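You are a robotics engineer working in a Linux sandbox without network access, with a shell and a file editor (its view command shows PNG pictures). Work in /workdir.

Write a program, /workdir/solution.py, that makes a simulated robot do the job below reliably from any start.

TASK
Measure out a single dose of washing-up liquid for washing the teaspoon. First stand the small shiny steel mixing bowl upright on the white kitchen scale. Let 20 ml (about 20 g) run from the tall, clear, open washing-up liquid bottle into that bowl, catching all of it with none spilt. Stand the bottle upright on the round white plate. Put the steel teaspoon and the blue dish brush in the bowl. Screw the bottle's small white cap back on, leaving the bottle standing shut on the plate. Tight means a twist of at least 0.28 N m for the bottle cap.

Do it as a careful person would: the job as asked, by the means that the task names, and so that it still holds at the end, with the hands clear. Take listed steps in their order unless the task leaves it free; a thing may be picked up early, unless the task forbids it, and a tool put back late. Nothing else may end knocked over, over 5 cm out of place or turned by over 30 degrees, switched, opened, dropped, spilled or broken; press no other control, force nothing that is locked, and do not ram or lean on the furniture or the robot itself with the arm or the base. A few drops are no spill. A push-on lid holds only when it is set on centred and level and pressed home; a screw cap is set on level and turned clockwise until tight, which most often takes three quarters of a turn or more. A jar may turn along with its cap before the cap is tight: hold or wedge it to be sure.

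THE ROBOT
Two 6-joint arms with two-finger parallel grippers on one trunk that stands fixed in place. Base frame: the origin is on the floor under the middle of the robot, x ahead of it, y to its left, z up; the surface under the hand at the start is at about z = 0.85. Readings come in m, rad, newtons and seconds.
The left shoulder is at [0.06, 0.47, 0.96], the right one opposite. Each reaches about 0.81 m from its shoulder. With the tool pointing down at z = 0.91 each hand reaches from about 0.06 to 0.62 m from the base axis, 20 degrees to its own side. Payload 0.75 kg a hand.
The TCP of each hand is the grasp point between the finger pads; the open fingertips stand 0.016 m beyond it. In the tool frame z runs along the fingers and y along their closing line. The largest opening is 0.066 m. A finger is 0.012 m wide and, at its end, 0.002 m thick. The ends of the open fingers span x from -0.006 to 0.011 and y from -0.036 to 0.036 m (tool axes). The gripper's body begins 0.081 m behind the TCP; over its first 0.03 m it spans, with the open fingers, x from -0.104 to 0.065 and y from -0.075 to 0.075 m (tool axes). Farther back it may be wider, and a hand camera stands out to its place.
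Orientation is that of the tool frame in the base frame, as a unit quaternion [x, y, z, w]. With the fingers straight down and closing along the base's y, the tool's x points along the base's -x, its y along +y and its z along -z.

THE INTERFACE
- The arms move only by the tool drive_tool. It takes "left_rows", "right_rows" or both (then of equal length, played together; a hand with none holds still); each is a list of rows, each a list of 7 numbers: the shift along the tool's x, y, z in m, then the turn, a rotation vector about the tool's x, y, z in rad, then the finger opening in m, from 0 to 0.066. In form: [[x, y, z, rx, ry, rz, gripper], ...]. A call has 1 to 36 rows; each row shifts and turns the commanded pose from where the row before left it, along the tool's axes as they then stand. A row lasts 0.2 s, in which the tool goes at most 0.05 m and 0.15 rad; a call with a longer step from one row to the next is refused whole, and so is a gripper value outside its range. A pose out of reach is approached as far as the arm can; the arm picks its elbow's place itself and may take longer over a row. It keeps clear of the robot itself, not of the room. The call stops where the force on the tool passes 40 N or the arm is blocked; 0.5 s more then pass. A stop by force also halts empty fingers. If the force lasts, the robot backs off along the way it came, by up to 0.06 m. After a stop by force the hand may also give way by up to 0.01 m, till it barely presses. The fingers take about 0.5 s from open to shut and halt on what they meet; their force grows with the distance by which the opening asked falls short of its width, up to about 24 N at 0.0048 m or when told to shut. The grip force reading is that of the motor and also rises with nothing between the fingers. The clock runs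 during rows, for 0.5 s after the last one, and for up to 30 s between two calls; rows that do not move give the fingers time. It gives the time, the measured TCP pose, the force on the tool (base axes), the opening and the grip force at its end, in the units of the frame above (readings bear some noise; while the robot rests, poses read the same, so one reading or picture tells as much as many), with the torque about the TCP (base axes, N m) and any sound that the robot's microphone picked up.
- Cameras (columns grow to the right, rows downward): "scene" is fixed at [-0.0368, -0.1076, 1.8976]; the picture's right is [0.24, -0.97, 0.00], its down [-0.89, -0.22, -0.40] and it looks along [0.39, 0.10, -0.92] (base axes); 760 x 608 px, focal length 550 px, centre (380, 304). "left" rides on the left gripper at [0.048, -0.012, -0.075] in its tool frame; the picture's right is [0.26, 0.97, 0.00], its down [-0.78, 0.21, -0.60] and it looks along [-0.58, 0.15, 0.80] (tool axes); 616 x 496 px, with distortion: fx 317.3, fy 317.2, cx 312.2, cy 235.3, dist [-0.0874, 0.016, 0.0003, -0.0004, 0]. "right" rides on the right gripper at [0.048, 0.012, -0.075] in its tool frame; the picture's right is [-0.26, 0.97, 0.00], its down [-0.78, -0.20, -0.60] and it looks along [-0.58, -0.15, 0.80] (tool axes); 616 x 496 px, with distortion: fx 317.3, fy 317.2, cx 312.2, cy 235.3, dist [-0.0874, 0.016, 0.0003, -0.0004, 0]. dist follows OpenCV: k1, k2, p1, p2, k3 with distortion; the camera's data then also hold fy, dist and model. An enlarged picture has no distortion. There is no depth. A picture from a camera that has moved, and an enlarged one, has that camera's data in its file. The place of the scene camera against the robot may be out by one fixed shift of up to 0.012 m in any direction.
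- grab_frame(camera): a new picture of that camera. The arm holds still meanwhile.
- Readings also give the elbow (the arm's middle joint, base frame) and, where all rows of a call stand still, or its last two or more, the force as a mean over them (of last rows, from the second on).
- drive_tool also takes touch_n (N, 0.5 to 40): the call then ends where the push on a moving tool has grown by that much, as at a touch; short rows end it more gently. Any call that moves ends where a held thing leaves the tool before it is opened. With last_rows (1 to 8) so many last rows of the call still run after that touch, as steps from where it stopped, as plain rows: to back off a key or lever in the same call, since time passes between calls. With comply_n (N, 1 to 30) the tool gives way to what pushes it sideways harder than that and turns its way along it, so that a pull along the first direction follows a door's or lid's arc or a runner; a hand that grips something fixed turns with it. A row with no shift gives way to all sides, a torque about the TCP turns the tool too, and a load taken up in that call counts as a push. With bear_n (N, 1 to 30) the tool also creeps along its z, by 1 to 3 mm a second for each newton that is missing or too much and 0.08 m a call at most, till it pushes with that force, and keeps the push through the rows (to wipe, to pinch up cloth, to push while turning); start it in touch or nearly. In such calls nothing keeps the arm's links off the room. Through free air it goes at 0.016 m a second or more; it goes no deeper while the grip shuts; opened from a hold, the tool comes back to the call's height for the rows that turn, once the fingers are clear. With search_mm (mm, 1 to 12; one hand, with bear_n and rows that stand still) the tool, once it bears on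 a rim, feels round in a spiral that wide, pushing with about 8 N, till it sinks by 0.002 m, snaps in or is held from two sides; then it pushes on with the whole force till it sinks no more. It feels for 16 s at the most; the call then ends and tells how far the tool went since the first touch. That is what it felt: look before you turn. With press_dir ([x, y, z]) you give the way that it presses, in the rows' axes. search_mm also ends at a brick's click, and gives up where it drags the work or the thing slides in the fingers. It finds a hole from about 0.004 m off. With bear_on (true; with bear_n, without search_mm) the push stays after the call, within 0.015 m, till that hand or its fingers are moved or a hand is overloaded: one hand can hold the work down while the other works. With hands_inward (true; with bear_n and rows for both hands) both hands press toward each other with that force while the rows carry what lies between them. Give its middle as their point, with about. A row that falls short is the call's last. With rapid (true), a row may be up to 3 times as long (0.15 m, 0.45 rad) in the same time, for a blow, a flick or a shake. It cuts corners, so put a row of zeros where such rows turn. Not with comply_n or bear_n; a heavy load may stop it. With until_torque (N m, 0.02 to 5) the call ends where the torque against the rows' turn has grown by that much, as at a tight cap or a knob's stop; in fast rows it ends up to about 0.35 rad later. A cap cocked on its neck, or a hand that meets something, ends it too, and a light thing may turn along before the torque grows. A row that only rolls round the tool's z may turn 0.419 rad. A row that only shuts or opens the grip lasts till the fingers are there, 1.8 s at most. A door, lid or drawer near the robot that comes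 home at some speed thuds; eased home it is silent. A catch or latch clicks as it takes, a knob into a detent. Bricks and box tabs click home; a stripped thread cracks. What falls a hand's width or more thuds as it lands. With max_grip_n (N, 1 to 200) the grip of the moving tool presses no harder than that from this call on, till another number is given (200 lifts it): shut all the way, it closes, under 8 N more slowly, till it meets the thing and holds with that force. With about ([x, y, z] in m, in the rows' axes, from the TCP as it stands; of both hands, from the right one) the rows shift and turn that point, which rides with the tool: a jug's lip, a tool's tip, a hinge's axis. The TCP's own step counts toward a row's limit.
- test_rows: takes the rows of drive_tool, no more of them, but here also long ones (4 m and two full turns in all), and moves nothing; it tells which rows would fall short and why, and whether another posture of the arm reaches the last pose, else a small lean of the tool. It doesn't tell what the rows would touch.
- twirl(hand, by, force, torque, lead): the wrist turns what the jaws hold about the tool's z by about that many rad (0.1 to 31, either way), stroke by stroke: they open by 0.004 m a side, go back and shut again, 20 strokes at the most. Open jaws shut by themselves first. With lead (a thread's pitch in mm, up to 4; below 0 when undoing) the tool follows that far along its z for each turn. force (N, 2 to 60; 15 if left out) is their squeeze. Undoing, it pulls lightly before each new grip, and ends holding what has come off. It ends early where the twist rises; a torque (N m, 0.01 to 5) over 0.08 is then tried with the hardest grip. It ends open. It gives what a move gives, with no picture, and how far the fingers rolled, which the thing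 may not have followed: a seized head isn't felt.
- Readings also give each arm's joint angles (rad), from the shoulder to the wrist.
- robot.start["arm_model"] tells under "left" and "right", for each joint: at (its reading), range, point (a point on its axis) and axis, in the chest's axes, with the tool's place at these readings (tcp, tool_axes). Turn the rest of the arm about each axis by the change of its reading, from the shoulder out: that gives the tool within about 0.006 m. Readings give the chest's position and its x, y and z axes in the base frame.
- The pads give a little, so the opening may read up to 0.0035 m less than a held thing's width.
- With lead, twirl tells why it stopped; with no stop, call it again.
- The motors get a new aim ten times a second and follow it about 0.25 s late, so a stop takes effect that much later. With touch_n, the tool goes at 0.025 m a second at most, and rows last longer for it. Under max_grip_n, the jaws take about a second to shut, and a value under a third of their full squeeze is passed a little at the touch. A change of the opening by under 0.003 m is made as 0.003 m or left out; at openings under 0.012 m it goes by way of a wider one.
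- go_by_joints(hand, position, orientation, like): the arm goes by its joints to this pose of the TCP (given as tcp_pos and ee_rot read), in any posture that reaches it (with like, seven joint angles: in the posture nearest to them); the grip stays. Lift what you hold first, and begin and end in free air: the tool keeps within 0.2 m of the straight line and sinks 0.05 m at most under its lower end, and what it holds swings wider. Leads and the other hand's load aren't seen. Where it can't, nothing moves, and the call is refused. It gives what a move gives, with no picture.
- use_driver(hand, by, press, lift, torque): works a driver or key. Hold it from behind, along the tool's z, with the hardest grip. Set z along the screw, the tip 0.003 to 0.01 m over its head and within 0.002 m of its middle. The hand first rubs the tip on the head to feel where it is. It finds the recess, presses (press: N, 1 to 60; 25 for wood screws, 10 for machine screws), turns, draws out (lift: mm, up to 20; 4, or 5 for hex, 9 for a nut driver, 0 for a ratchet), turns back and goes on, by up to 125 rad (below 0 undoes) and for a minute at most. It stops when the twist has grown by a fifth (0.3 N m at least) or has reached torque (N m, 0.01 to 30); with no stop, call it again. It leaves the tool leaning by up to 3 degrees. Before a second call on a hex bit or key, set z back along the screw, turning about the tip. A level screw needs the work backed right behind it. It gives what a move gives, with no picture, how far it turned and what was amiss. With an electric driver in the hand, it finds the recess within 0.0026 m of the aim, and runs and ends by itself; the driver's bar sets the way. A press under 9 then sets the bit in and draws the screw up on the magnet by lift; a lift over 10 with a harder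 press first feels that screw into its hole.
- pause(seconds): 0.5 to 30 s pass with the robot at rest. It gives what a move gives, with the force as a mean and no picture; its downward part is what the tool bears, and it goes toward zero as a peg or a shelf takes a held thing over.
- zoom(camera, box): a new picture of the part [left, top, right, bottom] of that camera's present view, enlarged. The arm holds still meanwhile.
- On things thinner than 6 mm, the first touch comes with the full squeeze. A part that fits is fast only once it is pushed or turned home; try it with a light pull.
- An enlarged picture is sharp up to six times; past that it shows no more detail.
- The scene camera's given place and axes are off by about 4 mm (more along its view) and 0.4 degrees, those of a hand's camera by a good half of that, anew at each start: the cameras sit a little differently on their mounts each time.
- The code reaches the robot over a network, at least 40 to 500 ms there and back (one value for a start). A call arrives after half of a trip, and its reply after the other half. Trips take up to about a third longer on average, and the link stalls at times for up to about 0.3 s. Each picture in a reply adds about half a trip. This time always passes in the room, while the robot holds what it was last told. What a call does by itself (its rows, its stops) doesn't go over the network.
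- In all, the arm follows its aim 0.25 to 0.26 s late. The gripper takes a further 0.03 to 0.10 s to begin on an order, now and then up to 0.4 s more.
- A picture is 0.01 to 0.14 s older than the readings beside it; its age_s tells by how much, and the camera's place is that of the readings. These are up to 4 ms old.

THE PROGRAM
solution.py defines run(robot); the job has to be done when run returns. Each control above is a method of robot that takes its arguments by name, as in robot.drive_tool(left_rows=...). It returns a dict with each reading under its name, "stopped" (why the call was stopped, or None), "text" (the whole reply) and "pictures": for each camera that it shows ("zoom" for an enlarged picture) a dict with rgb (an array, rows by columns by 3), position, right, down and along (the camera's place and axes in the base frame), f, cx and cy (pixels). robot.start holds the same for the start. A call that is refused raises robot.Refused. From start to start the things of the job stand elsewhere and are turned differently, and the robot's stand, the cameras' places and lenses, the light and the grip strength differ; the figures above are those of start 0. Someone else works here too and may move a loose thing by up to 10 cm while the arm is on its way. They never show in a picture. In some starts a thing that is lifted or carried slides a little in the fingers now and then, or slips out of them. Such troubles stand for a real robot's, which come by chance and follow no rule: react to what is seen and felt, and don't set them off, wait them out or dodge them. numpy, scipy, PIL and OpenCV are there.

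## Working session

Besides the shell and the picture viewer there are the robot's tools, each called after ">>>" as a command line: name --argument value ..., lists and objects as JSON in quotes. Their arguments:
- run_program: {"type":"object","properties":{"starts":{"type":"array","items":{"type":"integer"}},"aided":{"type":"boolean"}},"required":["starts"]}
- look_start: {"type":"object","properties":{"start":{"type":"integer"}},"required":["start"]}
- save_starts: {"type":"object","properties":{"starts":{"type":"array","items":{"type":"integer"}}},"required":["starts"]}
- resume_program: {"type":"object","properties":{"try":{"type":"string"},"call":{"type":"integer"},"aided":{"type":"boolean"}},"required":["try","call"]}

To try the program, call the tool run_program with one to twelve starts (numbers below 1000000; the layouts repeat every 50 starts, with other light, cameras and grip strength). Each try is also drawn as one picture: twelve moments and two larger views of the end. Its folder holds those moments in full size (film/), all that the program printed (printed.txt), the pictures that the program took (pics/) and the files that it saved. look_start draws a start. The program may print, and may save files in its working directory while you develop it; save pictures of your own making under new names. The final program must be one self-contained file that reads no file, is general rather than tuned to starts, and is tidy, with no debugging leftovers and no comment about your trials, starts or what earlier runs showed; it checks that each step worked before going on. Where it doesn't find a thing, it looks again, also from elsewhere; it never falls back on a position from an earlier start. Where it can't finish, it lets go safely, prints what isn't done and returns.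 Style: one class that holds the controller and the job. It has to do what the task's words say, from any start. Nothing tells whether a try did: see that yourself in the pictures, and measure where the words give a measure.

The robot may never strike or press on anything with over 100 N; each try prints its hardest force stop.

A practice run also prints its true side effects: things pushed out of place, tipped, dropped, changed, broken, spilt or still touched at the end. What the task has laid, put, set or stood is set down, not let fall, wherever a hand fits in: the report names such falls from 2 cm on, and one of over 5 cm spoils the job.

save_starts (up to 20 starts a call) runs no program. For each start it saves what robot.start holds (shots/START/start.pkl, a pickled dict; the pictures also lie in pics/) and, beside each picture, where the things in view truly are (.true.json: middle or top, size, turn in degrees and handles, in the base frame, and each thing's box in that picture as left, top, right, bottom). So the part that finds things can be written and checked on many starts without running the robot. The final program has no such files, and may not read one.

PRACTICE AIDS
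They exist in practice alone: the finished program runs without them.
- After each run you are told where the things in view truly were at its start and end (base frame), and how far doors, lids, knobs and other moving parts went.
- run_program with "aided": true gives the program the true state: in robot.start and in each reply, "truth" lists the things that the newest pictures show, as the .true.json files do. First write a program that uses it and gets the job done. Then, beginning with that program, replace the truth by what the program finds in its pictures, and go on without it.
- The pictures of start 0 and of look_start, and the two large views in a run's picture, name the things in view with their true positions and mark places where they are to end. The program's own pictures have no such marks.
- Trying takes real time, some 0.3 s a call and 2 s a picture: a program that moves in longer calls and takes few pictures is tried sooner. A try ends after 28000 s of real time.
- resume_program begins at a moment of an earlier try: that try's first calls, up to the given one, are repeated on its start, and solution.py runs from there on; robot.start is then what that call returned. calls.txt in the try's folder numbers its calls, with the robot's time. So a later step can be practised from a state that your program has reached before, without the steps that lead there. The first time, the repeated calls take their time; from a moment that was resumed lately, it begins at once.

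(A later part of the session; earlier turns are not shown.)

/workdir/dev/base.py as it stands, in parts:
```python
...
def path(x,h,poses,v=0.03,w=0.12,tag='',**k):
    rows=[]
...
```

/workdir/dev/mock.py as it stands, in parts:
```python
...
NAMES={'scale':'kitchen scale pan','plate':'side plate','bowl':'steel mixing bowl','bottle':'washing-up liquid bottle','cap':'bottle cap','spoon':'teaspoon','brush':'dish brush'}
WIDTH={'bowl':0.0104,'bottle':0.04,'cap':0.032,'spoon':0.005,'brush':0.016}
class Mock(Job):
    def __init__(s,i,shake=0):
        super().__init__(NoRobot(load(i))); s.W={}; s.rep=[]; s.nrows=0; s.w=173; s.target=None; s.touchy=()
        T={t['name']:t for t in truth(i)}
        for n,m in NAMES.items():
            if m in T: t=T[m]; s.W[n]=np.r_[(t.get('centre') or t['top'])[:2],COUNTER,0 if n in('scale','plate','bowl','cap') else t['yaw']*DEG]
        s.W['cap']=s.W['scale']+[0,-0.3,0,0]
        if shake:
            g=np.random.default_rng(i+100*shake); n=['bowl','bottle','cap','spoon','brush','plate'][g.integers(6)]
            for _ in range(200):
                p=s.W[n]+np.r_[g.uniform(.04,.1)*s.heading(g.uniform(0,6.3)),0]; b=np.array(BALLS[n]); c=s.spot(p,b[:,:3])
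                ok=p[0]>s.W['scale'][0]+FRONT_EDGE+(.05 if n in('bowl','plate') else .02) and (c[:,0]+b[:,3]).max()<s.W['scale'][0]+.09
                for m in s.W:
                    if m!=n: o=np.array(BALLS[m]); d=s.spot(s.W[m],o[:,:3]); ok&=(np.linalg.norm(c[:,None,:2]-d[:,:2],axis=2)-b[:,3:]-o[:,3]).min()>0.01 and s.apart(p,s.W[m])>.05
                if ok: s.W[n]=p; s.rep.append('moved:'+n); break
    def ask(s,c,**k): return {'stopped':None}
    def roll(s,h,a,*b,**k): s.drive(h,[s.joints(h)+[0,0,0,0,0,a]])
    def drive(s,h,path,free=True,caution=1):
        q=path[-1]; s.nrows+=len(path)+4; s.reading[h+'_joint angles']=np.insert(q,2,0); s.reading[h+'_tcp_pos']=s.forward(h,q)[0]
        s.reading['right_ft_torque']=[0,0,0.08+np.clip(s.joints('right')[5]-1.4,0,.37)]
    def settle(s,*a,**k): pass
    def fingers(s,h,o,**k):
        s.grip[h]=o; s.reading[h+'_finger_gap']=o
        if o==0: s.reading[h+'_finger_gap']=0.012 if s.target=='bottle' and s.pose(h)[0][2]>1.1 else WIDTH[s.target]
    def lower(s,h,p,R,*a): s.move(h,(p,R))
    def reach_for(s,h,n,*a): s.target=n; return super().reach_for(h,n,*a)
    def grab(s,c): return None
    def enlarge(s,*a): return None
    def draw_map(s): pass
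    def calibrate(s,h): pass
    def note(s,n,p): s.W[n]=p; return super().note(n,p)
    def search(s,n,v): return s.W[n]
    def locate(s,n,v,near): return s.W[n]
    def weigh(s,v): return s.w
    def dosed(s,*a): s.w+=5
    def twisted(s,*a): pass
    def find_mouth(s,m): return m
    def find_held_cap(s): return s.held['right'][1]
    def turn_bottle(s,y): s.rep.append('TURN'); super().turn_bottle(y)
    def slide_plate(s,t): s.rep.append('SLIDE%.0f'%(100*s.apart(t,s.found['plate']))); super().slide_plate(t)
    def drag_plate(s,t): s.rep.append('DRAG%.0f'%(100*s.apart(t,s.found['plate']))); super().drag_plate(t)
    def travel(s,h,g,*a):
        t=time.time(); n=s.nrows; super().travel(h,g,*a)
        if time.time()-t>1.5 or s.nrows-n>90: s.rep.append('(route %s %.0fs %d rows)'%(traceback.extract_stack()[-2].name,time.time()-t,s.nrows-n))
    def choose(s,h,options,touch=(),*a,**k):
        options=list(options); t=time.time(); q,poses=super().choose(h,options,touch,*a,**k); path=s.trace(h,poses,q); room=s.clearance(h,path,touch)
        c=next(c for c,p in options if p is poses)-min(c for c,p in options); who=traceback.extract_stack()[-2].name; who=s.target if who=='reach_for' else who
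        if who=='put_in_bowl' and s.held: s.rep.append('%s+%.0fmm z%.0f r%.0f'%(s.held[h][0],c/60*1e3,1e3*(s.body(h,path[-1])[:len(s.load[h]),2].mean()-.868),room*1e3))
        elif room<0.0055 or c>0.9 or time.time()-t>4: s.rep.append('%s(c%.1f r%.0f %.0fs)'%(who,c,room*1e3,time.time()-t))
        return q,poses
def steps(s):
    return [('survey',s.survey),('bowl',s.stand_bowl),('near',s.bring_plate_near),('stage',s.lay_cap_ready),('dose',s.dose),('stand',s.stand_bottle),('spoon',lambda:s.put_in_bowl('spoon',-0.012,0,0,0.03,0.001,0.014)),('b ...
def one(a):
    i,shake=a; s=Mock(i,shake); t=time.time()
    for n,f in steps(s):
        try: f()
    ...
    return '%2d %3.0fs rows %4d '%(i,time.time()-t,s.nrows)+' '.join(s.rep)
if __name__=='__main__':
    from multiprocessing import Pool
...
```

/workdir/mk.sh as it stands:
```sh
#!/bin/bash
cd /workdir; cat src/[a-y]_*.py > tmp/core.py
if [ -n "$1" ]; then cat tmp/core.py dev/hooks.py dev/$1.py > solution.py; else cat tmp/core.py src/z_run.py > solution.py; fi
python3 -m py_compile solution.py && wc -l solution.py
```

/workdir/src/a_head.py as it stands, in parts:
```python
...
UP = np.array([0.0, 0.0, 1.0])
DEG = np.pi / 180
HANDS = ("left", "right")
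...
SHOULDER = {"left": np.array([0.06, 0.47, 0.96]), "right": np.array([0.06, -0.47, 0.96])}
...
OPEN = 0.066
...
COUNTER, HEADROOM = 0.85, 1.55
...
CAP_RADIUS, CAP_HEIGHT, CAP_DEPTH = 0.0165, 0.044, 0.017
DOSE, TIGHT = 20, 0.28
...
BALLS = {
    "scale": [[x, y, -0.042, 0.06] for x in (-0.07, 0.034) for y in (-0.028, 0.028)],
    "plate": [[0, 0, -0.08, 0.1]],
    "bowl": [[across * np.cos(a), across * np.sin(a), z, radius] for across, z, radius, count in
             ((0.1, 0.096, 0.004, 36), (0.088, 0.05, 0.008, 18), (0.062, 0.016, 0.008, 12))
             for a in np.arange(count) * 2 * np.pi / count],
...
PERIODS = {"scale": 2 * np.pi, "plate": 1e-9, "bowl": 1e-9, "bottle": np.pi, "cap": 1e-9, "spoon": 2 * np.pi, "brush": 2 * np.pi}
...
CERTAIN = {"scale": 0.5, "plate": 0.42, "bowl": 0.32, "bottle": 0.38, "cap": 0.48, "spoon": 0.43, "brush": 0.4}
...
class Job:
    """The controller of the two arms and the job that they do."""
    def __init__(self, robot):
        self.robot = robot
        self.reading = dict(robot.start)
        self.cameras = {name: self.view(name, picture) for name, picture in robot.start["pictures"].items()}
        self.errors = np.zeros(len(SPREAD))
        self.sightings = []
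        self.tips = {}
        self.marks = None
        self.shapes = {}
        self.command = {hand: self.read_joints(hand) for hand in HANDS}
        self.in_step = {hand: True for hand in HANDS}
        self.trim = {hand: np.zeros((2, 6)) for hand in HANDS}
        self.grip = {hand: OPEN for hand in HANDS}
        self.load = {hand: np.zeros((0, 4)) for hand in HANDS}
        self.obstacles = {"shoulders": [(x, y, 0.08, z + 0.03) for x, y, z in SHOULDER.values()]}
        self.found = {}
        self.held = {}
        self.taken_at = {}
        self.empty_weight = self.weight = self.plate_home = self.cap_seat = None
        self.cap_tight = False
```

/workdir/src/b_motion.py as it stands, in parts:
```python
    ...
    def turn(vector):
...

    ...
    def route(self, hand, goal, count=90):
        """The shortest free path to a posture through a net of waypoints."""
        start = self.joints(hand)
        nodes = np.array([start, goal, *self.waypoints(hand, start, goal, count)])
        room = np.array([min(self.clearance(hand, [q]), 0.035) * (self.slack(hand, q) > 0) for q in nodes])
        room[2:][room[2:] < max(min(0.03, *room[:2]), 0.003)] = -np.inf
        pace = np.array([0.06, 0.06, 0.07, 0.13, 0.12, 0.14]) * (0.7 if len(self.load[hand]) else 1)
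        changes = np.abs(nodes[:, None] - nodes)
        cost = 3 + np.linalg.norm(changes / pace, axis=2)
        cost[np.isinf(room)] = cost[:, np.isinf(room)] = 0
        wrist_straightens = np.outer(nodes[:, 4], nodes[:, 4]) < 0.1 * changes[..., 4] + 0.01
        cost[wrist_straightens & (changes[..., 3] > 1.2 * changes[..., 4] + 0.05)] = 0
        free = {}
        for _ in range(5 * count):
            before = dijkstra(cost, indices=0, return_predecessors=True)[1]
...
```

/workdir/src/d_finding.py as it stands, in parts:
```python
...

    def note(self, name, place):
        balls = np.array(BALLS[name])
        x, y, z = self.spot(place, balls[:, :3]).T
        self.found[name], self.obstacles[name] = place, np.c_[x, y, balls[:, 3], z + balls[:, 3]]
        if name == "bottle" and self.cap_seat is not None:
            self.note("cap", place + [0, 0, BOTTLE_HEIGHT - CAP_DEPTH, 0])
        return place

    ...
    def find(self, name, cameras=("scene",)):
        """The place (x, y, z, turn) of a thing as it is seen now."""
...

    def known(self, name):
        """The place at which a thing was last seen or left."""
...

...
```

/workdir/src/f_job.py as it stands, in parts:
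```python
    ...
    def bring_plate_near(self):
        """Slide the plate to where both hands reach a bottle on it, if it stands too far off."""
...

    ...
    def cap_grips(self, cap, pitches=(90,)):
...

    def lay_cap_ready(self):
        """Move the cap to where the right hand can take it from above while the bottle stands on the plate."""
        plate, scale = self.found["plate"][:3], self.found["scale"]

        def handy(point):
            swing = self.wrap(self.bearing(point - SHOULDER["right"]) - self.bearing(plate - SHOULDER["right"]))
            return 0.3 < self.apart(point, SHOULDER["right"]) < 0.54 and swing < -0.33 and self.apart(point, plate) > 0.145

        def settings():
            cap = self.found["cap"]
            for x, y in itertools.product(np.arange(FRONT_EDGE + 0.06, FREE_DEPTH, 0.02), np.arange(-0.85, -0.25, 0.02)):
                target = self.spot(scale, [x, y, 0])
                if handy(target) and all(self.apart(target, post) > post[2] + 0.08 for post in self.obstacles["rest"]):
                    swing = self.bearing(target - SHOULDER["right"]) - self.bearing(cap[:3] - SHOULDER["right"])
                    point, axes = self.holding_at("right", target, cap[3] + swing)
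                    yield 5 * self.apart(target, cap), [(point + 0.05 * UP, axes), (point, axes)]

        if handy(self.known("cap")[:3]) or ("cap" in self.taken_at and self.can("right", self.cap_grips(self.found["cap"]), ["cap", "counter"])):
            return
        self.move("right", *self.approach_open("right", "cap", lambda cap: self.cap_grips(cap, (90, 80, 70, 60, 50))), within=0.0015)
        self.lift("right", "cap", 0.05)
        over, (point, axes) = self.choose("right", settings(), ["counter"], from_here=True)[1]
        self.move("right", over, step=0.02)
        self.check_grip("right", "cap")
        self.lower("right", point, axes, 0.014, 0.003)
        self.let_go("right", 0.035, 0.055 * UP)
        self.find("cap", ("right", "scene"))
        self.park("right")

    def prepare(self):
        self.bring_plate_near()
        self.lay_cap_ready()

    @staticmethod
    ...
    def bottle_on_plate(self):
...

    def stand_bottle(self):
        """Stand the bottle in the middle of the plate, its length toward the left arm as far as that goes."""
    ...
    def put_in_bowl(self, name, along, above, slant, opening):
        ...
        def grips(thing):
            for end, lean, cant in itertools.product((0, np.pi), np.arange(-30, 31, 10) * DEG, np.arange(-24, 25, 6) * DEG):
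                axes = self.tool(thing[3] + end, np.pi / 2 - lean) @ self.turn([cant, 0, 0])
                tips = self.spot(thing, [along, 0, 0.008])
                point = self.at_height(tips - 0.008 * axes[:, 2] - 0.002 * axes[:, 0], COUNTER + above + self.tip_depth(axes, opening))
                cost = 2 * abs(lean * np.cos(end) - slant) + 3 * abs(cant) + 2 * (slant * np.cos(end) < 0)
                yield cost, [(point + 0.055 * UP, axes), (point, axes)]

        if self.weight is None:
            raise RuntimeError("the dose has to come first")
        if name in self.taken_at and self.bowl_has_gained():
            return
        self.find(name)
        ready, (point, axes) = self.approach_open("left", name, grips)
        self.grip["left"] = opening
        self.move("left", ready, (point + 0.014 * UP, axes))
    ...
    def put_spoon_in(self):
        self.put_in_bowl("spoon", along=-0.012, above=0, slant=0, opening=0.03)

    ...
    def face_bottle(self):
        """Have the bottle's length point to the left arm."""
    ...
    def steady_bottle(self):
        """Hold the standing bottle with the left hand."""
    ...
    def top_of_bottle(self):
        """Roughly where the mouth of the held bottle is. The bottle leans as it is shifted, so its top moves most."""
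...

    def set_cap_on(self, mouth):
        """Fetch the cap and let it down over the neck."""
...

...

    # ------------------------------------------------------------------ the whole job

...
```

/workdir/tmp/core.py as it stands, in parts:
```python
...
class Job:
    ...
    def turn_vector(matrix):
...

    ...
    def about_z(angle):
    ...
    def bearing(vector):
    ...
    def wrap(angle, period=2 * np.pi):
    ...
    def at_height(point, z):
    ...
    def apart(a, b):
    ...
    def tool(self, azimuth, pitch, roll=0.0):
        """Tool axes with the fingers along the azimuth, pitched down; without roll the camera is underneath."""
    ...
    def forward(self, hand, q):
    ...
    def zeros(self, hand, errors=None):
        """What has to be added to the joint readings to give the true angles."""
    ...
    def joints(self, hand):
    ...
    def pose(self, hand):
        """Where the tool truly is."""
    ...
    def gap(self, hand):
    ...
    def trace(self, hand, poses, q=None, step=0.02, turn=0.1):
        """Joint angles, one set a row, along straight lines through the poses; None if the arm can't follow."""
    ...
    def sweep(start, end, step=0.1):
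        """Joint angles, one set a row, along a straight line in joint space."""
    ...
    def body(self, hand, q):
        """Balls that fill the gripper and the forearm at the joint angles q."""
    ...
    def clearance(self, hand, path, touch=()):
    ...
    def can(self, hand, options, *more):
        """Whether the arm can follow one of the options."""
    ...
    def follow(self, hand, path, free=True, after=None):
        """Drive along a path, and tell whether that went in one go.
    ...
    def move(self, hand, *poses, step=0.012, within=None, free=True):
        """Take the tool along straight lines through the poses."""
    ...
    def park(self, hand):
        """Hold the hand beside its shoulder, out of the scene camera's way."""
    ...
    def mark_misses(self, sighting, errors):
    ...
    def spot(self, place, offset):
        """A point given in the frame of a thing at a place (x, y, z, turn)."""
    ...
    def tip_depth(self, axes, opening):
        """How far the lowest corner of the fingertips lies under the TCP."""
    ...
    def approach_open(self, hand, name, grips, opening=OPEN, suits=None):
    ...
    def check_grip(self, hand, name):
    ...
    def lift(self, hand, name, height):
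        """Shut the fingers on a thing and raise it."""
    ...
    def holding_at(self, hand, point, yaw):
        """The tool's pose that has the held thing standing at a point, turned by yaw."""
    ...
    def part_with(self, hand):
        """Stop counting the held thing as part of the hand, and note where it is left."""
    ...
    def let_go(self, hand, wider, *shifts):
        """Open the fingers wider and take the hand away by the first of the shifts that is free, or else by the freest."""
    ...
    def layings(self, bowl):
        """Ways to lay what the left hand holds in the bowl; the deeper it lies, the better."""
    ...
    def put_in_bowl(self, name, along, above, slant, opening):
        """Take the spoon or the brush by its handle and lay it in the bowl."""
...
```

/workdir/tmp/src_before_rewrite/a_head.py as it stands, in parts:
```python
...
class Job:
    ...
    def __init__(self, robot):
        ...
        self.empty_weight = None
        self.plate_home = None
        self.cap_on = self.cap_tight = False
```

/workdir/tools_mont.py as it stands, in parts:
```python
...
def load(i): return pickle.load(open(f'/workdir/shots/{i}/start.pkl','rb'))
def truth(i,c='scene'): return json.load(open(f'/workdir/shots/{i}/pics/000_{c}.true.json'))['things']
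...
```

```bash
cd /workdir && python3 - <<'E'
p='src/f_job.py'; s=open(p).read()
def rep(a,b,n=1):
    global s
    assert s.count(a)>=1,a
    s=s.replace(a,b)
rep('''    def lay_cap_ready(self):
        """Move the cap to where the right hand can take it from above while the bottle stands on the plate."""
        plate, scale = self.found["plate"][:3], self.found["scale"]

        def handy(point):
            swing = self.wrap(self.bearing(point - SHOULDER["right"]) - self.bearing(plate - SHOULDER["right"]))
            return 0.3 < self.apart(point, SHOULDER["right"]) < 0.54 and swing < -0.33 and self.apart(point, plate) > 0.145

        def settings():
            cap = self.found["cap"]
''','''    def handy(self, point):
        """Whether the right hand can take the cap from above at a point while the bottle stands on the plate."""
        plate, shoulder = self.found["plate"][:3], SHOULDER["right"]
        swing = self.wrap(self.bearing(point - shoulder) - self.bearing(plate - shoulder))
        return 0.3 < self.apart(point, shoulder) < 0.54 and swing < -0.33 and self.apart(point, plate) > 0.145

    def lay_cap_ready(self):
        """Move the cap to the nearest handy place."""
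        def settings():
            cap, scale = self.found["cap"], self.found["scale"]
''')
rep("if handy(target)","if self.handy(target)")
rep('''        if handy(self.known("cap")[:3]) or ("cap" in self.taken_at and self.can("right", self.cap_grips(self.found["cap"]), ["cap", "counter"])):
            return
''','')
rep('''        self.bring_plate_near()
        self.lay_cap_ready()
''','''        """Make room for the work with two hands before the bottle stands in the way."""
        self.bring_plate_near()
        if not self.handy(self.known("cap")[:3]):
            self.lay_cap_ready()
''')
a=s.index("    def set_cap_on"); b=s.index("    # ------------------------------------------------------------------ the whole job")
s=s[:a]+'''    def over_neck(self):
        """The axes of the right tool at the start of a stroke."""
        return self.tool(self.bearing(self.found["bottle"][:3] - SHOULDER["right"]), np.pi / 2, -2.85)

    def set_cap_on(self):
        """Fetch the cap and let it down over the neck."""
        mouth, axes = self.top_of_bottle(), self.over_neck()
        self.move("right", *self.approach_open("right", "cap", self.cap_grips), within=0.001)
        self.lift("right", "cap", 0.05)
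        beside = mouth + 0.018 * UP - axes @ (self.held["right"][1] + [0.03, 0, 0])
        self.travel("right", self.choose("right", [(0, [(beside, axes)])], ["bottle"])[0])
        for _ in range(3):
            self.check_grip("right", "cap")
            self.held["right"] = "cap", self.find_held_cap(), axes.T
            mouth = self.find_mouth(mouth, axes)
            point = self.holding_at("right", mouth, 0)[0]
            self.move("right", (point + 0.014 * UP, axes), step=0.01)
            self.move("right", (point + 0.006 * UP, axes), step=0.005, within=0.001)
            self.lower("right", point - CAP_DEPTH * UP, axes, CAP_DEPTH + 0.006, 0.01)
            if self.pose("right")[0][2] > point[2] - 0.6 * CAP_DEPTH:
                self.roll("right", 0, bear_n=8, search_mm=6)
            if self.pose("right")[0][2] < point[2] - 0.6 * CAP_DEPTH:
                return self.part_with("right")
            self.move("right", (point + 0.018 * UP, axes), step=0.006, free=False)
        raise RuntimeError("the cap doesn't go over the neck")

    def regrip_cap(self):
        """Take the cap on the neck in the middle of the fingers, with the wrist rolled back, and bear on it a little."""
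        point, axes = self.found["cap"][:3] + 0.019 * UP, self.over_neck()
        if self.grip["right"] == 0:
            self.fall_in_step("right")
            self.fingers("right", self.gap("right") + 0.016)
            self.follow("right", self.sweep(self.joints("right"), np.r_[self.joints("right")[:5], -2.85], 0.14))
        else:
            self.travel("right", self.choose("right", [(0, [(point + 0.045 * UP, axes), (point, axes)])], ["bottle", "cap"])[0])
        self.move("right", (point, axes), within=0.001)
        self.grasp("right", "cap")
        self.move("right", (point - 0.006 * UP, axes), free=False)

    def tighten_cap(self):
        """Turn the cap clockwise, stroke by stroke, until the twist is well past tight or the fingers slip on it."""
        readings, twists = [], np.zeros(1)
        for _ in range(3):
            self.regrip_cap()
            while self.joints("right")[5] < 2.7:
                self.roll("right", 0.07 if twists[-1] > 0.08 else 0.2)
                self.check_grip("right", "cap")
                readings.append(self.reading["right_ft_torque"][2])
                twists = readings - np.median(readings[:9])
                if twists[-1] > TIGHT + 0.2 or (twists.max() > TIGHT + 0.02 and twists.argmax() < len(twists) - 4):
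                    return
        raise RuntimeError("the cap doesn't get tight")

    def shut_bottle(self):
        """Screw the cap on with the right hand while the left one keeps the bottle from turning."""
        if not (self.cap_tight and self.cap_on()):
            self.stand_bottle()
            self.bring_plate_near()
            if not self.cap_on() and not self.can("right", self.cap_grips(self.known("cap")), ["cap", "counter"]):
                self.lay_cap_ready()
            self.face_bottle()
            self.steady_bottle()
            if not self.cap_on() or self.find("cap")[2] == COUNTER:
                self.set_cap_on()
            self.tighten_cap()
            self.cap_tight, sideways = True, 0.05 * self.pose("right")[1][:, 0]
            self.let_go("right", OPEN, 0.045 * UP, 0.02 * UP + sideways, 0.02 * UP - sideways)
            self.park("right")
            self.let_go("left", OPEN, -0.085 * self.pose("left")[1][:, 2])
            self.park("left")
        if not self.bottle_on_plate() or self.find("cap")[2] == COUNTER:
            raise RuntimeError("the bottle doesn't stand shut on the plate")

'''+s[b:]
open(p,'w').write(s)
p='src/a_head.py'; s=open(p).read(); rep("self.plate_home = self.cap_seat = None","self.plate_home = None"); open(p,'w').write(s)
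p='src/d_finding.py'; s=open(p).read(); rep("self.cap_seat is not None","self.cap_on()")
rep('''    def note(self, name, place):''','''    def cap_on(self):
        return "cap" in self.found and self.found["cap"][2] > COUNTER

    def note(self, name, place):''')
open(p,'w').write(s)
E
cat > dev/hooks.py <<'E'


import pickle, time, os, json, traceback
np.set_printoptions(precision=4, suppress=True, linewidth=220)
NAMES={'scale':'kitchen scale pan','plate':'side plate','bowl':'steel mixing bowl','bottle':'washing-up liquid bottle','cap':'bottle cap','spoon':'teaspoon','brush':'dish brush'}
class Dev(Job):
    def __init__(s, robot, state=None):
        s.lf=open('log.txt','w'); s.nv=0; s.truth={}; s.now={}; s.t0=time.time(); s.ncall=0; s.notes=[]; s.skip=0; s.nstep=0
        if state:
            s.robot=robot; s.reading=dict(robot.start); s.__dict__.update(pickle.load(open('/workdir/runs/'+state+'.pkl','rb'))); s.skip=s.nstep; s.nstep=0; s.notes=[]
        else: super().__init__(robot); s.note_truth(robot.start)
    def log(s,*a):
        print('[%d %.1f r%.0f]'%(s.ncall,s.reading['time_s'],time.time()-s.t0),*a,file=s.lf); s.lf.flush()
    def note_truth(s,o):
        t=o.get('truth') or []
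        if isinstance(t,dict): t=t.get('things',[])
        s.now={a['name']:a for a in t}; s.truth.update(s.now)
    def ask(s,control,**k):
        try: o=super().ask(control,**k)
        except s.robot.Refused as e: s.ncall+=1; s.log('REFUSED',control,str(e)[:300]); raise
        s.ncall+=1
        if control in('grab_frame','zoom'): s.note_truth(o)
        extra={a:b for a,b in k.items() if not a.endswith('rows') and a not in('position','orientation','like','box','camera')}
        if o.get('stopped'): s.notes.append('stop@%d'%s.ncall)
        if o.get('stopped') or (extra and control not in('go_by_joints','pause')): s.log('   call',control,extra,'stopped:',str(o.get('stopped'))[:100],'|',' ; '.join(l for l in o['text'].split('\n') if not l.startswith(('left','right','time_s','chest','truth','stopped')))[:300])
        for l in o['text'].split('\n'):
            if 'sound' in l.lower() or 'heard' in l.lower() or 'microphone' in l.lower(): s.log('SOUND',l[:200])
        return o
    def view(s,camera,picture):
        v=super().view(camera,picture); s.nv+=1; v['n']=s.nv; v['file']='v%03d_%s.pkl'%(s.ncall,camera); s.lastfile=v['file']
        if picture is (s.robot.start.get('pictures') or {}).get(camera): return v
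        pickle.dump(dict(view=v,errors=s.errors.copy(),truth=s.now,all=dict(s.truth),found=dict(s.found),obstacles=dict(s.obstacles),held=dict(s.held),load=dict(s.load),grip=dict(s.grip),reading={k:a for k,a in s.reading.items() if k not in('pictures','arm_model','text','truth')}),open(v['file'],'wb'))
        return v
    def state(s,h,aim=None):
        p,R=s.pose(h); L=s.reading
        e='' if aim is None else 'err %s %s'%(((p-aim[0])*1e3).round(1),(s.turn_vector(R@aim[1].T)/DEG).round(1))
        return '%s p %s %s q %s F %s T %s gap %.4f %.0f'%(h[0],p,e,s.joints(h).round(2),L[h+'_wrist_force'],L[h+'_ft_torque'],L[h+'_finger_gap'],L[h+'_grasp_force'])
    def drive(s,h,path,*a,**k):
        r=super().drive(h,path,*a,**k); s.log('  drive',len(path),s.state(h,s.forward(h,path[-1]))); return r
    def choose(s,h,options,*a,**k):
        t=time.time(); options=list(options)
        try: q,poses=super().choose(h,options,*a,**k)
        except RuntimeError: s.log('  choose NONE of',len(options),'%.1fs'%(time.time()-t)); raise
        s.log('  choose cost %.2f best %.2f'%(next(c for c,p in options if p is poses),min(c for c,p in options)),len(options),'q',q.round(2),'room %.3f'%s.clearance(h,s.trace(h,poses,q) or [q],a[0] if a else ()),'%.1fs'%(time.time()-t)); return q,poses
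    def fingers(s,h,o):
        super().fingers(h,o); s.log('  fingers',round(o,4),s.state(h))
    def learn_from(s,v):
        t=time.time(); r=super().learn_from(v); e=s.errors; k=6+12*HANDS.index(v['camera'])
        s.log('learn',v['camera'],r,[(len(a[1]),round(float(np.abs(s.mark_misses(a,e)).mean()),2)) for a in s.sightings[-4:]] if r else '','scene',(e[:3]/DEG).round(2),(e[3:6]*1e3).round(1),'zeros',(e[k:k+6]/DEG).round(2),'mount',(e[k+6:k+9]/DEG).round(2),(e[k+9:k+12]*1e3).round(1),'%.1fs'%(time.time()-t)); return r
    def off(s,name,p):
        t=s.now.get(NAMES[name])
        if not t: return ''
        c=t.get('centre') or t['top']
        return 'off %s %s'%(((p[:2]-c[:2])*1e3).round(1),'%.1f'%(s.wrap(p[3]-t['yaw']*DEG,PERIODS[name])/DEG) if len(p)>3 and name in('bottle','spoon','brush') else '')
    def locate(s,name,view,near):
        t=time.time(); f,p=super().locate(name,view,near)
        s.log('LOCATE',name,view['camera'],'fit %.2f'%f,'OK' if f>CERTAIN[name] else 'LOW',p,'moved %.1f'%(s.apart(p,near)*1e3),s.off(name,p),s.lastfile,'%.1fs'%(time.time()-t)); return f,p
    def search(s,name,camera):
        s.log('SEARCH',name,camera)
        if s.nstep>1: s.notes.append('search:%s/%s'%(name,camera))
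        return super().search(name,camera)
    def tell(s,*names):
        s.log('   TRUTH',[(n,[s.truth.get(NAMES[n],{}).get(k) for k in('centre','yaw','tilt')],NAMES[n] in s.now) for n in names])
    def find_mouth(s,rough,axes):
        m=super().find_mouth(rough,axes); s.log('MOUTH rough',rough,'standing',s.found['bottle'],'found',m,s.off('bottle',m),s.lastfile); s.tell('bottle','cap'); return m
    def find_held_cap(s):
        o=super().find_held_cap(); p,R=s.pose('right'); s.log('HELDCAP',o,'planned',s.held['right'][1],s.off('cap',p+R@o),s.lastfile); return o
    def weigh(s,view,last=None):
        w=super().weigh(view,last); s.log('WEIGH',w,'q6 %.2f'%(s.joints('right')[5]/DEG)); return w
    def roll(s,h,a,**k):
        super().roll(h,a,**k); s.log('ROLL %.2f'%a,'q6 %.2f'%s.joints(h)[5],'Tz %.2f left %.2f'%(s.reading['right_ft_torque'][2],s.reading['left_ft_torque'][2]),'p',s.pose(h)[0],'gap %.4f'%s.gap(h))
        if k: s.notes.append('spiral')
    def regrip_cap(s):
        s.log('REGRIP'); super().regrip_cap()
    def clear(s,h):
        try: super().clear(h)
        except Exception as e: s.log('CLEAR FAILED',h,traceback.format_exc()); s.notes.append('clearfail'); raise
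    def attempt(s,step):
        s.nstep+=1
        if s.nstep<=s.skip: return None
        def logged():
            s.log('==== STEP',step.__name__)
            try: return step()
            except Exception as e:
                s.log('MISHAP',step.__name__,traceback.format_exc()); s.notes.append('%s@%d:%s'%(step.__name__,s.ncall,str(e)[:50])); raise
        r=super().attempt(logged)
        d={k:v for k,v in s.__dict__.items() if k not in('robot','lf','reading','t0')}
        pickle.dump(d,open('state_%s.pkl'%step.__name__,'wb')); s.log('SAVED',step.__name__,'at call',s.ncall)
        return r
    def do(s):
        try: super().do()
        finally: print('g',s.weight,s.empty_weight,' '.join(s.notes)[:400]); s.log('END',s.notes)
E
cat > dev/x8.py <<'E'
def run(robot):
    Dev(robot).do()
E
./mk.sh x8
python3 - <<'E'
p='/workdir/dev/mock.py'; s=open(p).read()
a=s.index("    def ask(s,c,**k)"); b=s.index("if __name__")
s=s[:a]+'''    def ask(s,c,**k): return {'stopped':None}
    def fall_in_step(s,h): pass
    def roll(s,h,a,**k): s.drive(h,[s.joints(h)+[0,0,0,0,0,a]])
    def drive(s,h,path,free=True,caution=1,after=None):
        q=path[-1]; s.nrows+=len(path)+4; s.reading[h+'_joint angles']=np.insert(q,2,0); s.reading[h+'_tcp_pos']=s.forward(h,q)[0]
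        s.reading['right_ft_torque']=[0,0,0.08+np.clip(s.joints('right')[5]-1.4,0,.37)]
        e=min(p[2] for p in path); k=s.stepname
        s.elbow[k]=min(s.elbow.get(k,9),e)
    def settle(s,*a,**k): pass
    def fingers(s,h,o):
        s.grip[h]=o=min(o,OPEN); s.reading[h+'_finger_gap']=o
    def grasp(s,h,n): s.grip[h]=0; s.reading[h+'_finger_gap']=WIDTH[n]
    def lower(s,h,p,R,*a): s.move(h,(p,R))
    def approach(s,h,n,*a,**k): s.target=n; return super().approach(h,n,*a,**k)
    def grab(s,c): return None
    def enlarge(s,*a): return None
    def draw_map(s): pass
    def calibrate(s,h): pass
    def note(s,n,p): s.W[n]=p; return super().note(n,p)
    def search(s,n,v): return 1,s.W[n]
    def locate(s,n,v,near): return 1,s.W[n]
    def weigh(s,v,last=None): s.w+=5; return s.w
    def find_mouth(s,m,axes): return m
    def find_held_cap(s): return s.held['right'][1]
    def turn_bottle(s,y): s.rep.append('TURN'); super().turn_bottle(y)
    def slide_plate(s,t): s.rep.append('SLIDE%.0f'%(100*s.apart(t,s.found['plate']))); super().slide_plate(t)
    def drag_plate(s,t): s.rep.append('DRAG%.0f'%(100*s.apart(t,s.found['plate']))); super().drag_plate(t)
    def travel(s,h,g,*a):
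        t=time.time(); n=s.nrows; super().travel(h,g,*a)
        if time.time()-t>1.5 or s.nrows-n>90: s.rep.append('(route %s %.0fs %d rows)'%(traceback.extract_stack()[-2].name,time.time()-t,s.nrows-n))
    def choose(s,h,options,touch=(),*a,**k):
        options=list(options); t=time.time(); q,poses=super().choose(h,options,touch,*a,**k); path=s.trace(h,poses,q); room=s.clearance(h,path,touch)
        c=next(c for c,p in options if p is poses)-min(c for c,p in options); who=traceback.extract_stack()[-2].name; who=s.target if who=='approach' else who
        if who=='bowl' and 'left' in s.held:
            z=s.body(h,path[-1])[:len(s.load[h]),2]-.868; s.rep.append('%s+%.0fmm z%.0f r%.0f'%(s.held[h][0],c/60*1e3,1e3*z.mean(),room*1e3))
        elif room<0.0055 or c>0.9 or time.time()-t>4: s.rep.append('%s(c%.1f r%.0f %.0fs)'%(who,c,room*1e3,time.time()-t))
        return q,poses
    def attempt(s,step):
        s.stepname=step.__name__
        if s.dead or (ONLY and s.stepname not in ONLY+['survey']):
            s.weight=200; return
        try: step()
        except Exception as e:
            s.dead=True; s.rep.append('FAIL in %s: %r @%s'%(step.__name__,e,'>'.join(f.name for f in traceback.extract_tb(e.__traceback__)[1:] if f.name not in('choose','<lambda>'))))
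ONLY=os.environ.get('ONLY','').split()
def one(a):
    i,shake=a; s=Mock(i,shake); t=time.time(); s.do()
    return '%2d %3.0fs rows %4d '%(i,time.time()-t,s.nrows)+' '.join(s.rep)+' | '+' '.join('%s %.2f'%(k[:9],e) for k,e in s.elbow.items() if e<0.75)
'''+s[b:]
s=s.replace("'brush':0.016}","'brush':0.016,'neck':0.012}").replace("s.touchy=()","s.elbow={}; s.dead=False; s.stepname=''")
open(p,'w').write(s)
E
time ./py dev/mock.py 2>&1 | cut -c1-230
```

```text
1689 solution.py
 0   3s rows 1357 TURN spoon+6mm z35 r17 brush+0mm z77 r20 | 
 1   5s rows 1479 DRAG19 spoon(c1.0 r19 0s) spoon+2mm z63 r8 brush+4mm z80 r9 SLIDE19 | put_spoon 0.71 shut_bott 0.64
 2   4s rows 1477 DRAG4 spoon+6mm z35 r12 brush+0mm z77 r21 SLIDE4 | shut_bott 0.70
 3   5s rows 1509 DRAG10 spoon(c1.0 r24 0s) spoon+11mm z45 r17 brush+0mm z77 r22 SLIDE10 | 
 4   6s rows 1539 DRAG10 spoon+6mm z35 r17 brush+0mm z77 r21 SLIDE10 | shut_bott 0.71
 5   8s rows 1472 DRAG3 spoon+14mm z46 r10 brush+0mm z77 r20 SLIDE3 (route approach 3s 44 rows) | put_spoon 0.67
 6   4s rows 1464 DRAG2 TURN spoon+13mm z47 r16 brush+1mm z78 r20 | put_spoon 0.71 shut_bott 0.69
 7   5s rows 1508 DRAG10 spoon+4mm z56 r11 brush+2mm z79 r15 SLIDE10 | put_spoon 0.75 shut_bott 0.66
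 8   3s rows 1297 spoon+6mm z35 r17 brush+0mm z77 r21 | shut_bott 0.75
 9   3s rows 1266 spoon+7mm z36 r14 brush+0mm z77 r20 | 
10   9s rows 1598 DRAG9 spoon+8mm z66 r15 brush+3mm z80 r12 SLIDE3 SLIDE10 (route approach 3s 44 rows) | put_spoon 0.74 put_brush 0.68
11   4s rows 1456 DRAG9 spoon(c1.3 r16 0s) spoon+2mm z61 r10 brush+8mm z85 r16 SLIDE9 | put_spoon 0.74 shut_bott 0.65
12   4s rows 1363 DRAG2 spoon+1mm z35 r8 brush+2mm z79 r18 | put_spoon 0.62
13   6s rows 1512 DRAG19 spoon+0mm z55 r8 brush+4mm z81 r7 SLIDE19 | put_spoon 0.62 shut_bott 0.65
14   5s rows 1566 DRAG8 TURN spoon+12mm z46 r11 brush+0mm z77 r20 SLIDE8 | put_spoon 0.63
15   6s rows 1508 DRAG7 spoon(c1.0 r24 0s) spoon+3mm z39 r9 brush+0mm z77 r17 SLIDE7 | put_spoon 0.63
16   6s rows 1578 DRAG7 spoon+1mm z50 r11 brush+3mm z80 r18 SLIDE8 SLIDE13 | put_spoon 0.42 put_brush 0.65 shut_bott 0.62
17   8s rows 1512 DRAG6 spoon+12mm z43 r13 brush+6mm z83 r18 SLIDE6 (route approach 3s 40 rows) | put_spoon 0.75
18   6s rows 1561 DRAG21 cap(c1.0 r18 0s) spoon(c1.0 r12 0s) spoon+9mm z74 r9 brush+7mm z84 r8 SLIDE21 | 
19   5s rows 1611 DRAG8 TURN spoon+10mm z56 r11 brush+3mm z80 r17 SLIDE8 | 
20   3s rows 1384 TURN spoon+3mm z32 r17 brush+0mm z77 r21 | 
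21   5s rows 1576 DRAG3 TURN spoon+10mm z50 r9 brush+0mm z77 r17 SLIDE3 | put_spoon 0.65
22   6s rows 1484 DRAG5 spoon+8mm z49 r9 brush+8mm z84 r18 SLIDE5 | shut_bott 0.67
23   3s rows 1366 DRAG2 spoon+2mm z31 r16 brush+0mm z77 r21 | shut_bott 0.71
24   5s rows 1580 DRAG4 TURN spoon+7mm z42 r11 brush+3mm z80 r18 SLIDE4 | 
25   5s rows 1603 DRAG18 spoon(c1.4 r19 0s) spoon+15mm z60 r12 brush+5mm z82 r12 SLIDE2 SLIDE19 | 
26   5s rows 1582 DRAG9 TURN spoon+4mm z56 r11 brush+2mm z79 r15 SLIDE9 | put_spoon 0.70 shut_bott 0.64
27   5s rows 1535 DRAG15 spoon+12mm z53 r8 brush+0mm z77 r19 SLIDE15 | shut_bott 0.70
28   4s rows 1336 TURN bottle(c1.1 r12 0s) spoon+6mm z35 r17 brush+0mm z77 r20 | shut_bott 0.71
29   8s rows 1491 DRAG4 spoon+4mm z58 r13 brush+5mm z82 r18 SLIDE4 (route approach 3s 44 rows) | put_spoon 0.62
30   3s rows 1448 DRAG4 spoon+2mm z32 r18 brush+0mm z77 r20 SLIDE4 | put_spoon 0.56 shut_bott 0.68
31   3s rows 1443 DRAG5 spoon+5mm z35 r16 brush+2mm z79 r18 SLIDE5 | put_spoon 0.74 shut_bott 0.68
32   3s rows 1303 spoon+3mm z32 r17 brush+0mm z77 r21 | dose 0.44 put_spoon 0.71
33   3s rows 1299 spoon+2mm z31 r23 brush+0mm z77 r21 | 
34   6s rows 1501 DRAG8 spoon+10mm z63 r13 brush+7mm z84 r8 SLIDE8 | put_spoon 0.68 shut_bott 0.62
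35   5s rows 1487 DRAG3 spoon+3mm z34 r19 brush+0mm z77 r20 SLIDE3 | 
36   7s rows 1490 DRAG7 spoon(c0.9 r15 0s) spoon+7mm z50 r11 brush+0mm z77 r20 SLIDE7 (route approach 3s 44 rows) | put_spoon 0.63
37   5s rows 1540 DRAG11 spoon+5mm z36 r14 brush+2mm z79 r18 SLIDE11 | put_spoon 0.72
38   5s rows 1480 DRAG7 spoon+8mm z54 r10 brush+3mm z80 r19 SLIDE7 | 
39   5s rows 1489 DRAG7 spoon+4mm z56 r11 brush+2mm z79 r15 SLIDE7 | put_spoon 0.70 shut_bott 0.63
real	1m41.554s
user	3m16.516s
sys	0m1.867s
```

```bash
cd /workdir && cat > tmp/sp.py <<'E'
from dev.mock import *
import dev.mock as M, re
M.ONLY[:]='stand_bowl prepare dose stand_bottle put_spoon_in'.split()
def go(a):
    i,along,slant=a
    Mock.put_spoon_in=lambda s:s.put_in_bowl('spoon',along,0,slant*DEG,0.03)
    r=one((i,0)); m=re.search(r'spoon\+\d+mm z(\d+) r(\d+)',r); e=re.search(r'put_spoon (\S+)',r)
    return (int(m[1]) if m else -1), (e[1] if e else '')
from multiprocessing import Pool
L=[1,7,10,11,13,16,18,25,29,34,30,0]
with Pool(2) as p:
  for along,slant in ((-0.012,0),(-0.035,0),(-0.05,0),(-0.05,10),(-0.05,-10),(-0.05,20),(-0.05,-20)):
    R=p.map(go,[(i,along,slant) for i in L]); print(along,slant,[r[0] for r in R],[r[1] for r in R if r[1]],flush=True)
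E
time ./py tmp/sp.py
```

```text
-0.012 0 [-1, -1, -1, -1, -1, -1, -1, -1, -1, -1, -1, -1] []
-0.035 0 [-1, -1, -1, -1, -1, -1, -1, -1, -1, -1, -1, -1] []
-0.05 0 [-1, -1, -1, -1, -1, -1, -1, -1, -1, -1, -1, -1] []
-0.05 10 [-1, -1, -1, -1, -1, -1, -1, -1, -1, -1, -1, -1] []
-0.05 -10 [-1, -1, -1, -1, -1, -1, -1, -1, -1, -1, -1, -1] []
-0.05 20 [-1, -1, -1, -1, -1, -1, -1, -1, -1, -1, -1, -1] []
-0.05 -20 [-1, -1, -1, -1, -1, -1, -1, -1, -1, -1, -1, -1] []
real	0m58.366s
user	1m52.318s
sys	0m0.698s
```

```bash
cd /workdir && sed -i "s/    Mock.put_spoon_in=lambda s:s.put_in_bowl('spoon',along,0,slant\*DEG,0.03)/    def put_spoon_in(s): s.put_in_bowl('spoon',along,0,slant*DEG,0.03)\n    Mock.put_spoon_in=put_spoon_in/" tmp/sp.py && time ./py tmp/sp.py
```

```text
-0.012 0 [63, 56, 66, 61, 55, 50, 74, 60, 58, 63, 32, 35] ['0.71', '0.75', '0.74', '0.74', '0.62', '0.42', '0.62', '0.68', '0.56']
-0.035 0 [71, 48, 74, 76, 55, 64, 76, 52, 60, 55, 37, 32] ['0.67', '0.66', '0.59', '0.70', '0.71', '0.64', '0.66']
-0.05 0 [41, 37, 57, 55, 42, 55, -1, 37, 69, 55, 35, 32] ['0.68', '0.74', '0.70', '0.67']
-0.05 10 [41, 37, 57, 55, 40, 42, -1, 34, 69, 42, 35, 30] ['0.68', '0.70', '0.70', '0.67']
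-0.05 -10 [49, 42, 37, 40, 48, 47, -1, 37, 37, 55, 30, 32] ['0.74', '0.62', '0.62', '0.69', '0.74']
-0.05 20 [41, 34, 57, 55, 37, 34, -1, 34, 69, 34, 35, 33] ['0.68', '0.70', '0.70', '0.67']
-0.05 -20 [46, 37, 37, 40, 48, 47, -1, 37, 37, 55, 30, 30] ['0.73', '0.74', '0.62', '0.69', '0.74']
real	1m28.839s
user	2m51.998s
sys	0m0.446s
```

```bash
cd /workdir && cat > tmp/sp2.py <<'E'
from dev.mock import *
import dev.mock as M, copy
M.ONLY[:]='stand_bowl prepare dose stand_bottle'.split()
def go(i):
    s=Mock(i); s.do(); out=[]
    thing=s.found['spoon']; balls=np.array(BALLS['spoon'])
    for along in (-0.012,-0.03,-0.045):
      for end in (0,np.pi):
        for slant in (-15,0,15,30,45):
            t=copy.copy(s); t.held={}; t.load=dict(s.load); t.grip=dict(s.grip); t.obstacles=dict(s.obstacles); del t.obstacles['spoon']
            axes=s.tool(thing[3]+end,np.pi/2-slant*DEG*np.cos(end)); tips=s.spot(thing,[along,0,0.008])
            point=s.at_height(tips-0.008*axes[:,2]-0.002*axes[:,0],COUNTER+s.tip_depth(axes,0.024))
            t.held['left']='spoon',axes.T@(thing[:3]-point),axes.T@s.about_z(thing[3]); t.load['left']=np.c_[(s.spot(thing,balls[:,:3])-point)@axes,balls[:,3]]; t.grip['left']=0
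            try:
                q,poses=Job.choose(t,'left',t.layings(s.found['bowl']),['bowl','scale','counter']); p,R=poses[-1]
                out.append(1e3*((p+t.load['left'][:,:3]@R.T)[:,2].mean()-.868))
            except RuntimeError: out.append(-1)
    return np.array(out).reshape(3,2,5)
from multiprocessing import Pool
L=[1,10,18,13,25,0]
with Pool(2) as p: R=p.map(go,L)
for i,r in zip(L,R):
    print(i)
    for k,a in enumerate((-0.012,-0.03,-0.045)): print('  ',a,r[k].round().astype(int).tolist())
E
time ./py tmp/sp2.py; grep -i -h "fall\|fell" runs/01[78]*/*.txt | cut -c1-300 | head
```

```text
1
   -0.012 [[75, 73, 61, 57, 56], [47, 66, 61, 57, 52]]
   -0.03 [[75, 64, 63, 51, 37], [49, 65, 61, 51, 35]]
   -0.045 [[64, 55, 42, 34, 34], [49, 55, 41, 34, 34]]
10
   -0.012 [[68, 73, 61, 57, 54], [48, 49, 63, 57, 41]]
   -0.03 [[74, 64, 48, 57, 35], [48, 49, 50, 36, 35]]
   -0.045 [[58, 40, 37, 34, 34], [49, 49, 40, 34, 34]]
18
   -0.012 [[68, 73, 61, 57, 54], [48, 49, 63, 57, 41]]
   -0.03 [[74, 64, 48, 57, 35], [48, 49, 50, 36, 35]]
   -0.045 [[58, 40, 37, 34, 34], [49, 49, 40, 34, 34]]
13
   -0.012 [[75, 73, 61, 57, 56], [47, 66, 61, 57, 52]]
   -0.03 [[75, 64, 63, 51, 37], [49, 65, 61, 51, 35]]
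   -0.045 [[64, 55, 42, 34, 34], [49, 55, 41, 34, 34]]
25
   -0.012 [[68, 73, 61, 57, 54], [48, 49, 63, 57, 41]]
   -0.03 [[74, 64, 48, 57, 35], [48, 49, 50, 36, 35]]
   -0.045 [[58, 40, 37, 34, 34], [49, 49, 40, 34, 34]]
0
   -0.012 [[43, 32, 30, 34, 41], [33, 30, 33, 36, 39]]
   -0.03 [[37, 29, 30, 33, 39], [30, 31, 30, 31, 37]]
   -0.045 [[31, 32, 30, 35, 34], [30, 32, 30, 36, 34]]
real	0m50.570s
user	1m35.160s
sys	0m0.780s
```

```bash
cd /workdir && python3 - <<'E'
p='src/f_job.py'; s=open(p).read()
a='''                cost = 2 * abs(lean * np.cos(end) - slant) + 3 * abs(cant) + 2 * (slant * np.cos(end) < 0)
'''
b='''                cost = abs(lean * np.cos(end) - slant) + 4 * abs(cant) + 1.5 * (end == 0 and min(lean, slant) < 0)
'''
assert a in s; s=s.replace(a,b)
s=s.replace('along=-0.012, above=0, slant=0, opening=0.03','along=-0.04, above=0, slant=30 * DEG, opening=0.025')
open(p,'w').write(s)
E
time ./py dev/mock.py 2>&1 | sed -e 's/DRAG[0-9]* //g; s/SLIDE[0-9]* //g; s/(route[^)]*)//g; s/shut_bott.*//; s/ *[0-9]*s rows [0-9]*//' | cut -c1-130
```

```text
 0 TURN spoon+2mm z33 r16 brush+0mm z77 r16 | 
 1 spoon(c1.7 r19 0s) spoon+13mm z48 r17 brush+5mm z82 r12 | 
 2 spoon+2mm z33 r16 brush+0mm z77 r21 | 
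 3 spoon(c1.0 r19 0s) spoon+2mm z31 r10 brush+0mm z77 r22 | put_spoon 0.65
 4 spoon+2mm z30 r21 brush+0mm z77 r21 | 
 5 spoon+1mm z30 r14 brush+0mm z77 r20  | 
 6 TURN spoon+2mm z31 r20 brush+1mm z78 r20 | 
 7 spoon+11mm z41 r20 brush+0mm z77 r20 | 
 8 spoon+3mm z32 r19 brush+0mm z77 r21 | 
 9 spoon+2mm z33 r16 brush+0mm z77 r16 | 
10 spoon+9mm z43 r18 brush+8mm z84 r18  | put_spoon 0.70
11 spoon(c1.9 r18 0s) spoon+4mm z34 r9 brush+2mm z79 r19 | put_spoon 0.66 
12 spoon+2mm z33 r16 brush+2mm z79 r18 | 
13 spoon+3mm z37 r18 brush+0mm z77 r20 | put_spoon 0.70 put_brush 0.65 
14 TURN spoon+5mm z34 r25 brush+0mm z77 r17 | put_spoon 0.73
15 spoon+6mm z37 r17 brush+0mm z77 r20 | 
16 spoon+4mm z41 r16 brush+6mm z83 r14 | 
17 spoon+16mm z55 r13 brush+5mm z82 r17  | 
18 677 cap(c1.0 r18 0s) FAIL in put_spoon_in: RuntimeError('the left arm has no way to do it') @put_spoon_in>put_in_bowl>approach_
19 TURN spoon+6mm z37 r17 brush+0mm z77 r20 | 
20 TURN spoon+2mm z33 r16 brush+0mm z77 r21 | 
21 TURN spoon+4mm z35 r18 brush+0mm z77 r22 | 
22 spoon+6mm z42 r15 brush+2mm z79 r15 | put_spoon 0.74 
23 spoon+5mm z36 r19 brush+2mm z79 r19 | 
24 TURN spoon+4mm z40 r13 brush+0mm z77 r22 | 
25 spoon+3mm z37 r17 brush+2mm z79 r19 | put_brush 0.73
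26 TURN spoon+6mm z42 r15 brush+2mm z79 r15 | put_spoon 0.74 
27 spoon+4mm z34 r11 brush+0mm z77 r22 | 
28 TURN bottle(c1.1 r12 0s) spoon+2mm z33 r16 brush+0mm z77 r16 | 
29 spoon(c1.0 r24 0s) spoon+2mm z31 r10 brush+0mm z77 r20  | put_spoon 0.73
30 spoon(c1.0 r20 0s) spoon+5mm z34 r19 brush+0mm z77 r20 | put_spoon 0.69 
31 spoon+9mm z39 r14 brush+0mm z77 r20 | put_spoon 0.73 
32 spoon+2mm z33 r16 brush+0mm z77 r21 | dose 0.44
33 spoon+2mm z31 r18 brush+0mm z77 r21 | 
34 spoon+0mm z34 r11 brush+0mm z77 r20 | put_brush 0.65 
35 spoon(c1.0 r24 0s) spoon+4mm z33 r17 brush+0mm z77 r20 | 
36 spoon(c1.9 r18 0s) spoon+0mm z30 r13 brush+0mm z77 r22  | put_spoon 0.66
37 spoon+6mm z35 r12 brush+2mm z79 r18 | 
38 spoon+5mm z37 r13 brush+0mm z77 r22 | 
39 spoon+6mm z42 r15 brush+2mm z79 r15 | put_spoon 0.74 
real	1m34.094s
user	3m2.917s
sys	0m1.664s
```

```bash
cd /workdir && python3 - <<'E'
p='src/f_job.py'; s=open(p).read()
a=s.index("            for end, lean, cant in itertools.product((0, np.pi), np.arange(-30"); b=s.index("        if self.weight is None:\n            raise RuntimeError(\"the dose has")
s=s[:a]+'''            for end, lean, cant, inward in itertools.product((0, np.pi), np.arange(-30, 31, 10) * DEG, np.arange(-24, 25, 6) * DEG, (0, 0.014, 0.028)):
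                axes = self.tool(thing[3] + end, np.pi / 2 - lean) @ self.turn([cant, 0, 0])
                tips = self.spot(thing, [along + inward, 0, 0.008])
                point = self.at_height(tips - 0.008 * axes[:, 2] - 0.002 * axes[:, 0], COUNTER + above + self.tip_depth(axes, opening))
                cost = abs(lean * np.cos(end) - slant) + 4 * abs(cant) + 1.5 * (end == 0 and min(lean, slant) < 0) + 40 * inward
                yield cost, [(point + 0.055 * UP, axes), (point, axes)]

'''+s[b:]
open(p,'w').write(s)
p='src/b_motion.py'; s=open(p).read()
a="        room[2:][room[2:] < max(min(0.03, *room[:2]), 0.003)] = -np.inf\n"
b="        room[2:][(room[2:] < max(min(0.03, *room[:2]), 0.003)) | (nodes[2:, 2] < min(0.85, *nodes[:2, 2]) - 0.1)] = -np.inf\n"
assert a in s; s=s.replace(a,b); open(p,'w').write(s)
E
./py dev/mock.py 18 32 1 11 36 2>&1 | cut -c1-200; ./mk.sh x8
```

```text
18   6s rows 1550 DRAG21 cap(c1.0 r18 0s) spoon(c2.2 r12 0s) spoon+3mm z35 r2 brush+2mm z79 r19 SLIDE21 | put_brush 0.73
32   3s rows 1303 spoon+2mm z33 r16 brush+0mm z77 r21 | dose 0.44
 1   5s rows 1479 DRAG19 spoon(c1.7 r19 0s) spoon+13mm z48 r17 brush+5mm z82 r12 SLIDE19 | shut_bott 0.64
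11   4s rows 1459 DRAG9 spoon(c1.9 r18 0s) spoon+4mm z34 r9 brush+2mm z79 r19 SLIDE9 | put_spoon 0.71 shut_bott 0.65
36   6s rows 1488 DRAG7 spoon(c1.9 r18 0s) spoon+0mm z30 r13 brush+0mm z77 r22 SLIDE7 (route approach 3s 44 rows) | 
1689 solution.py
```

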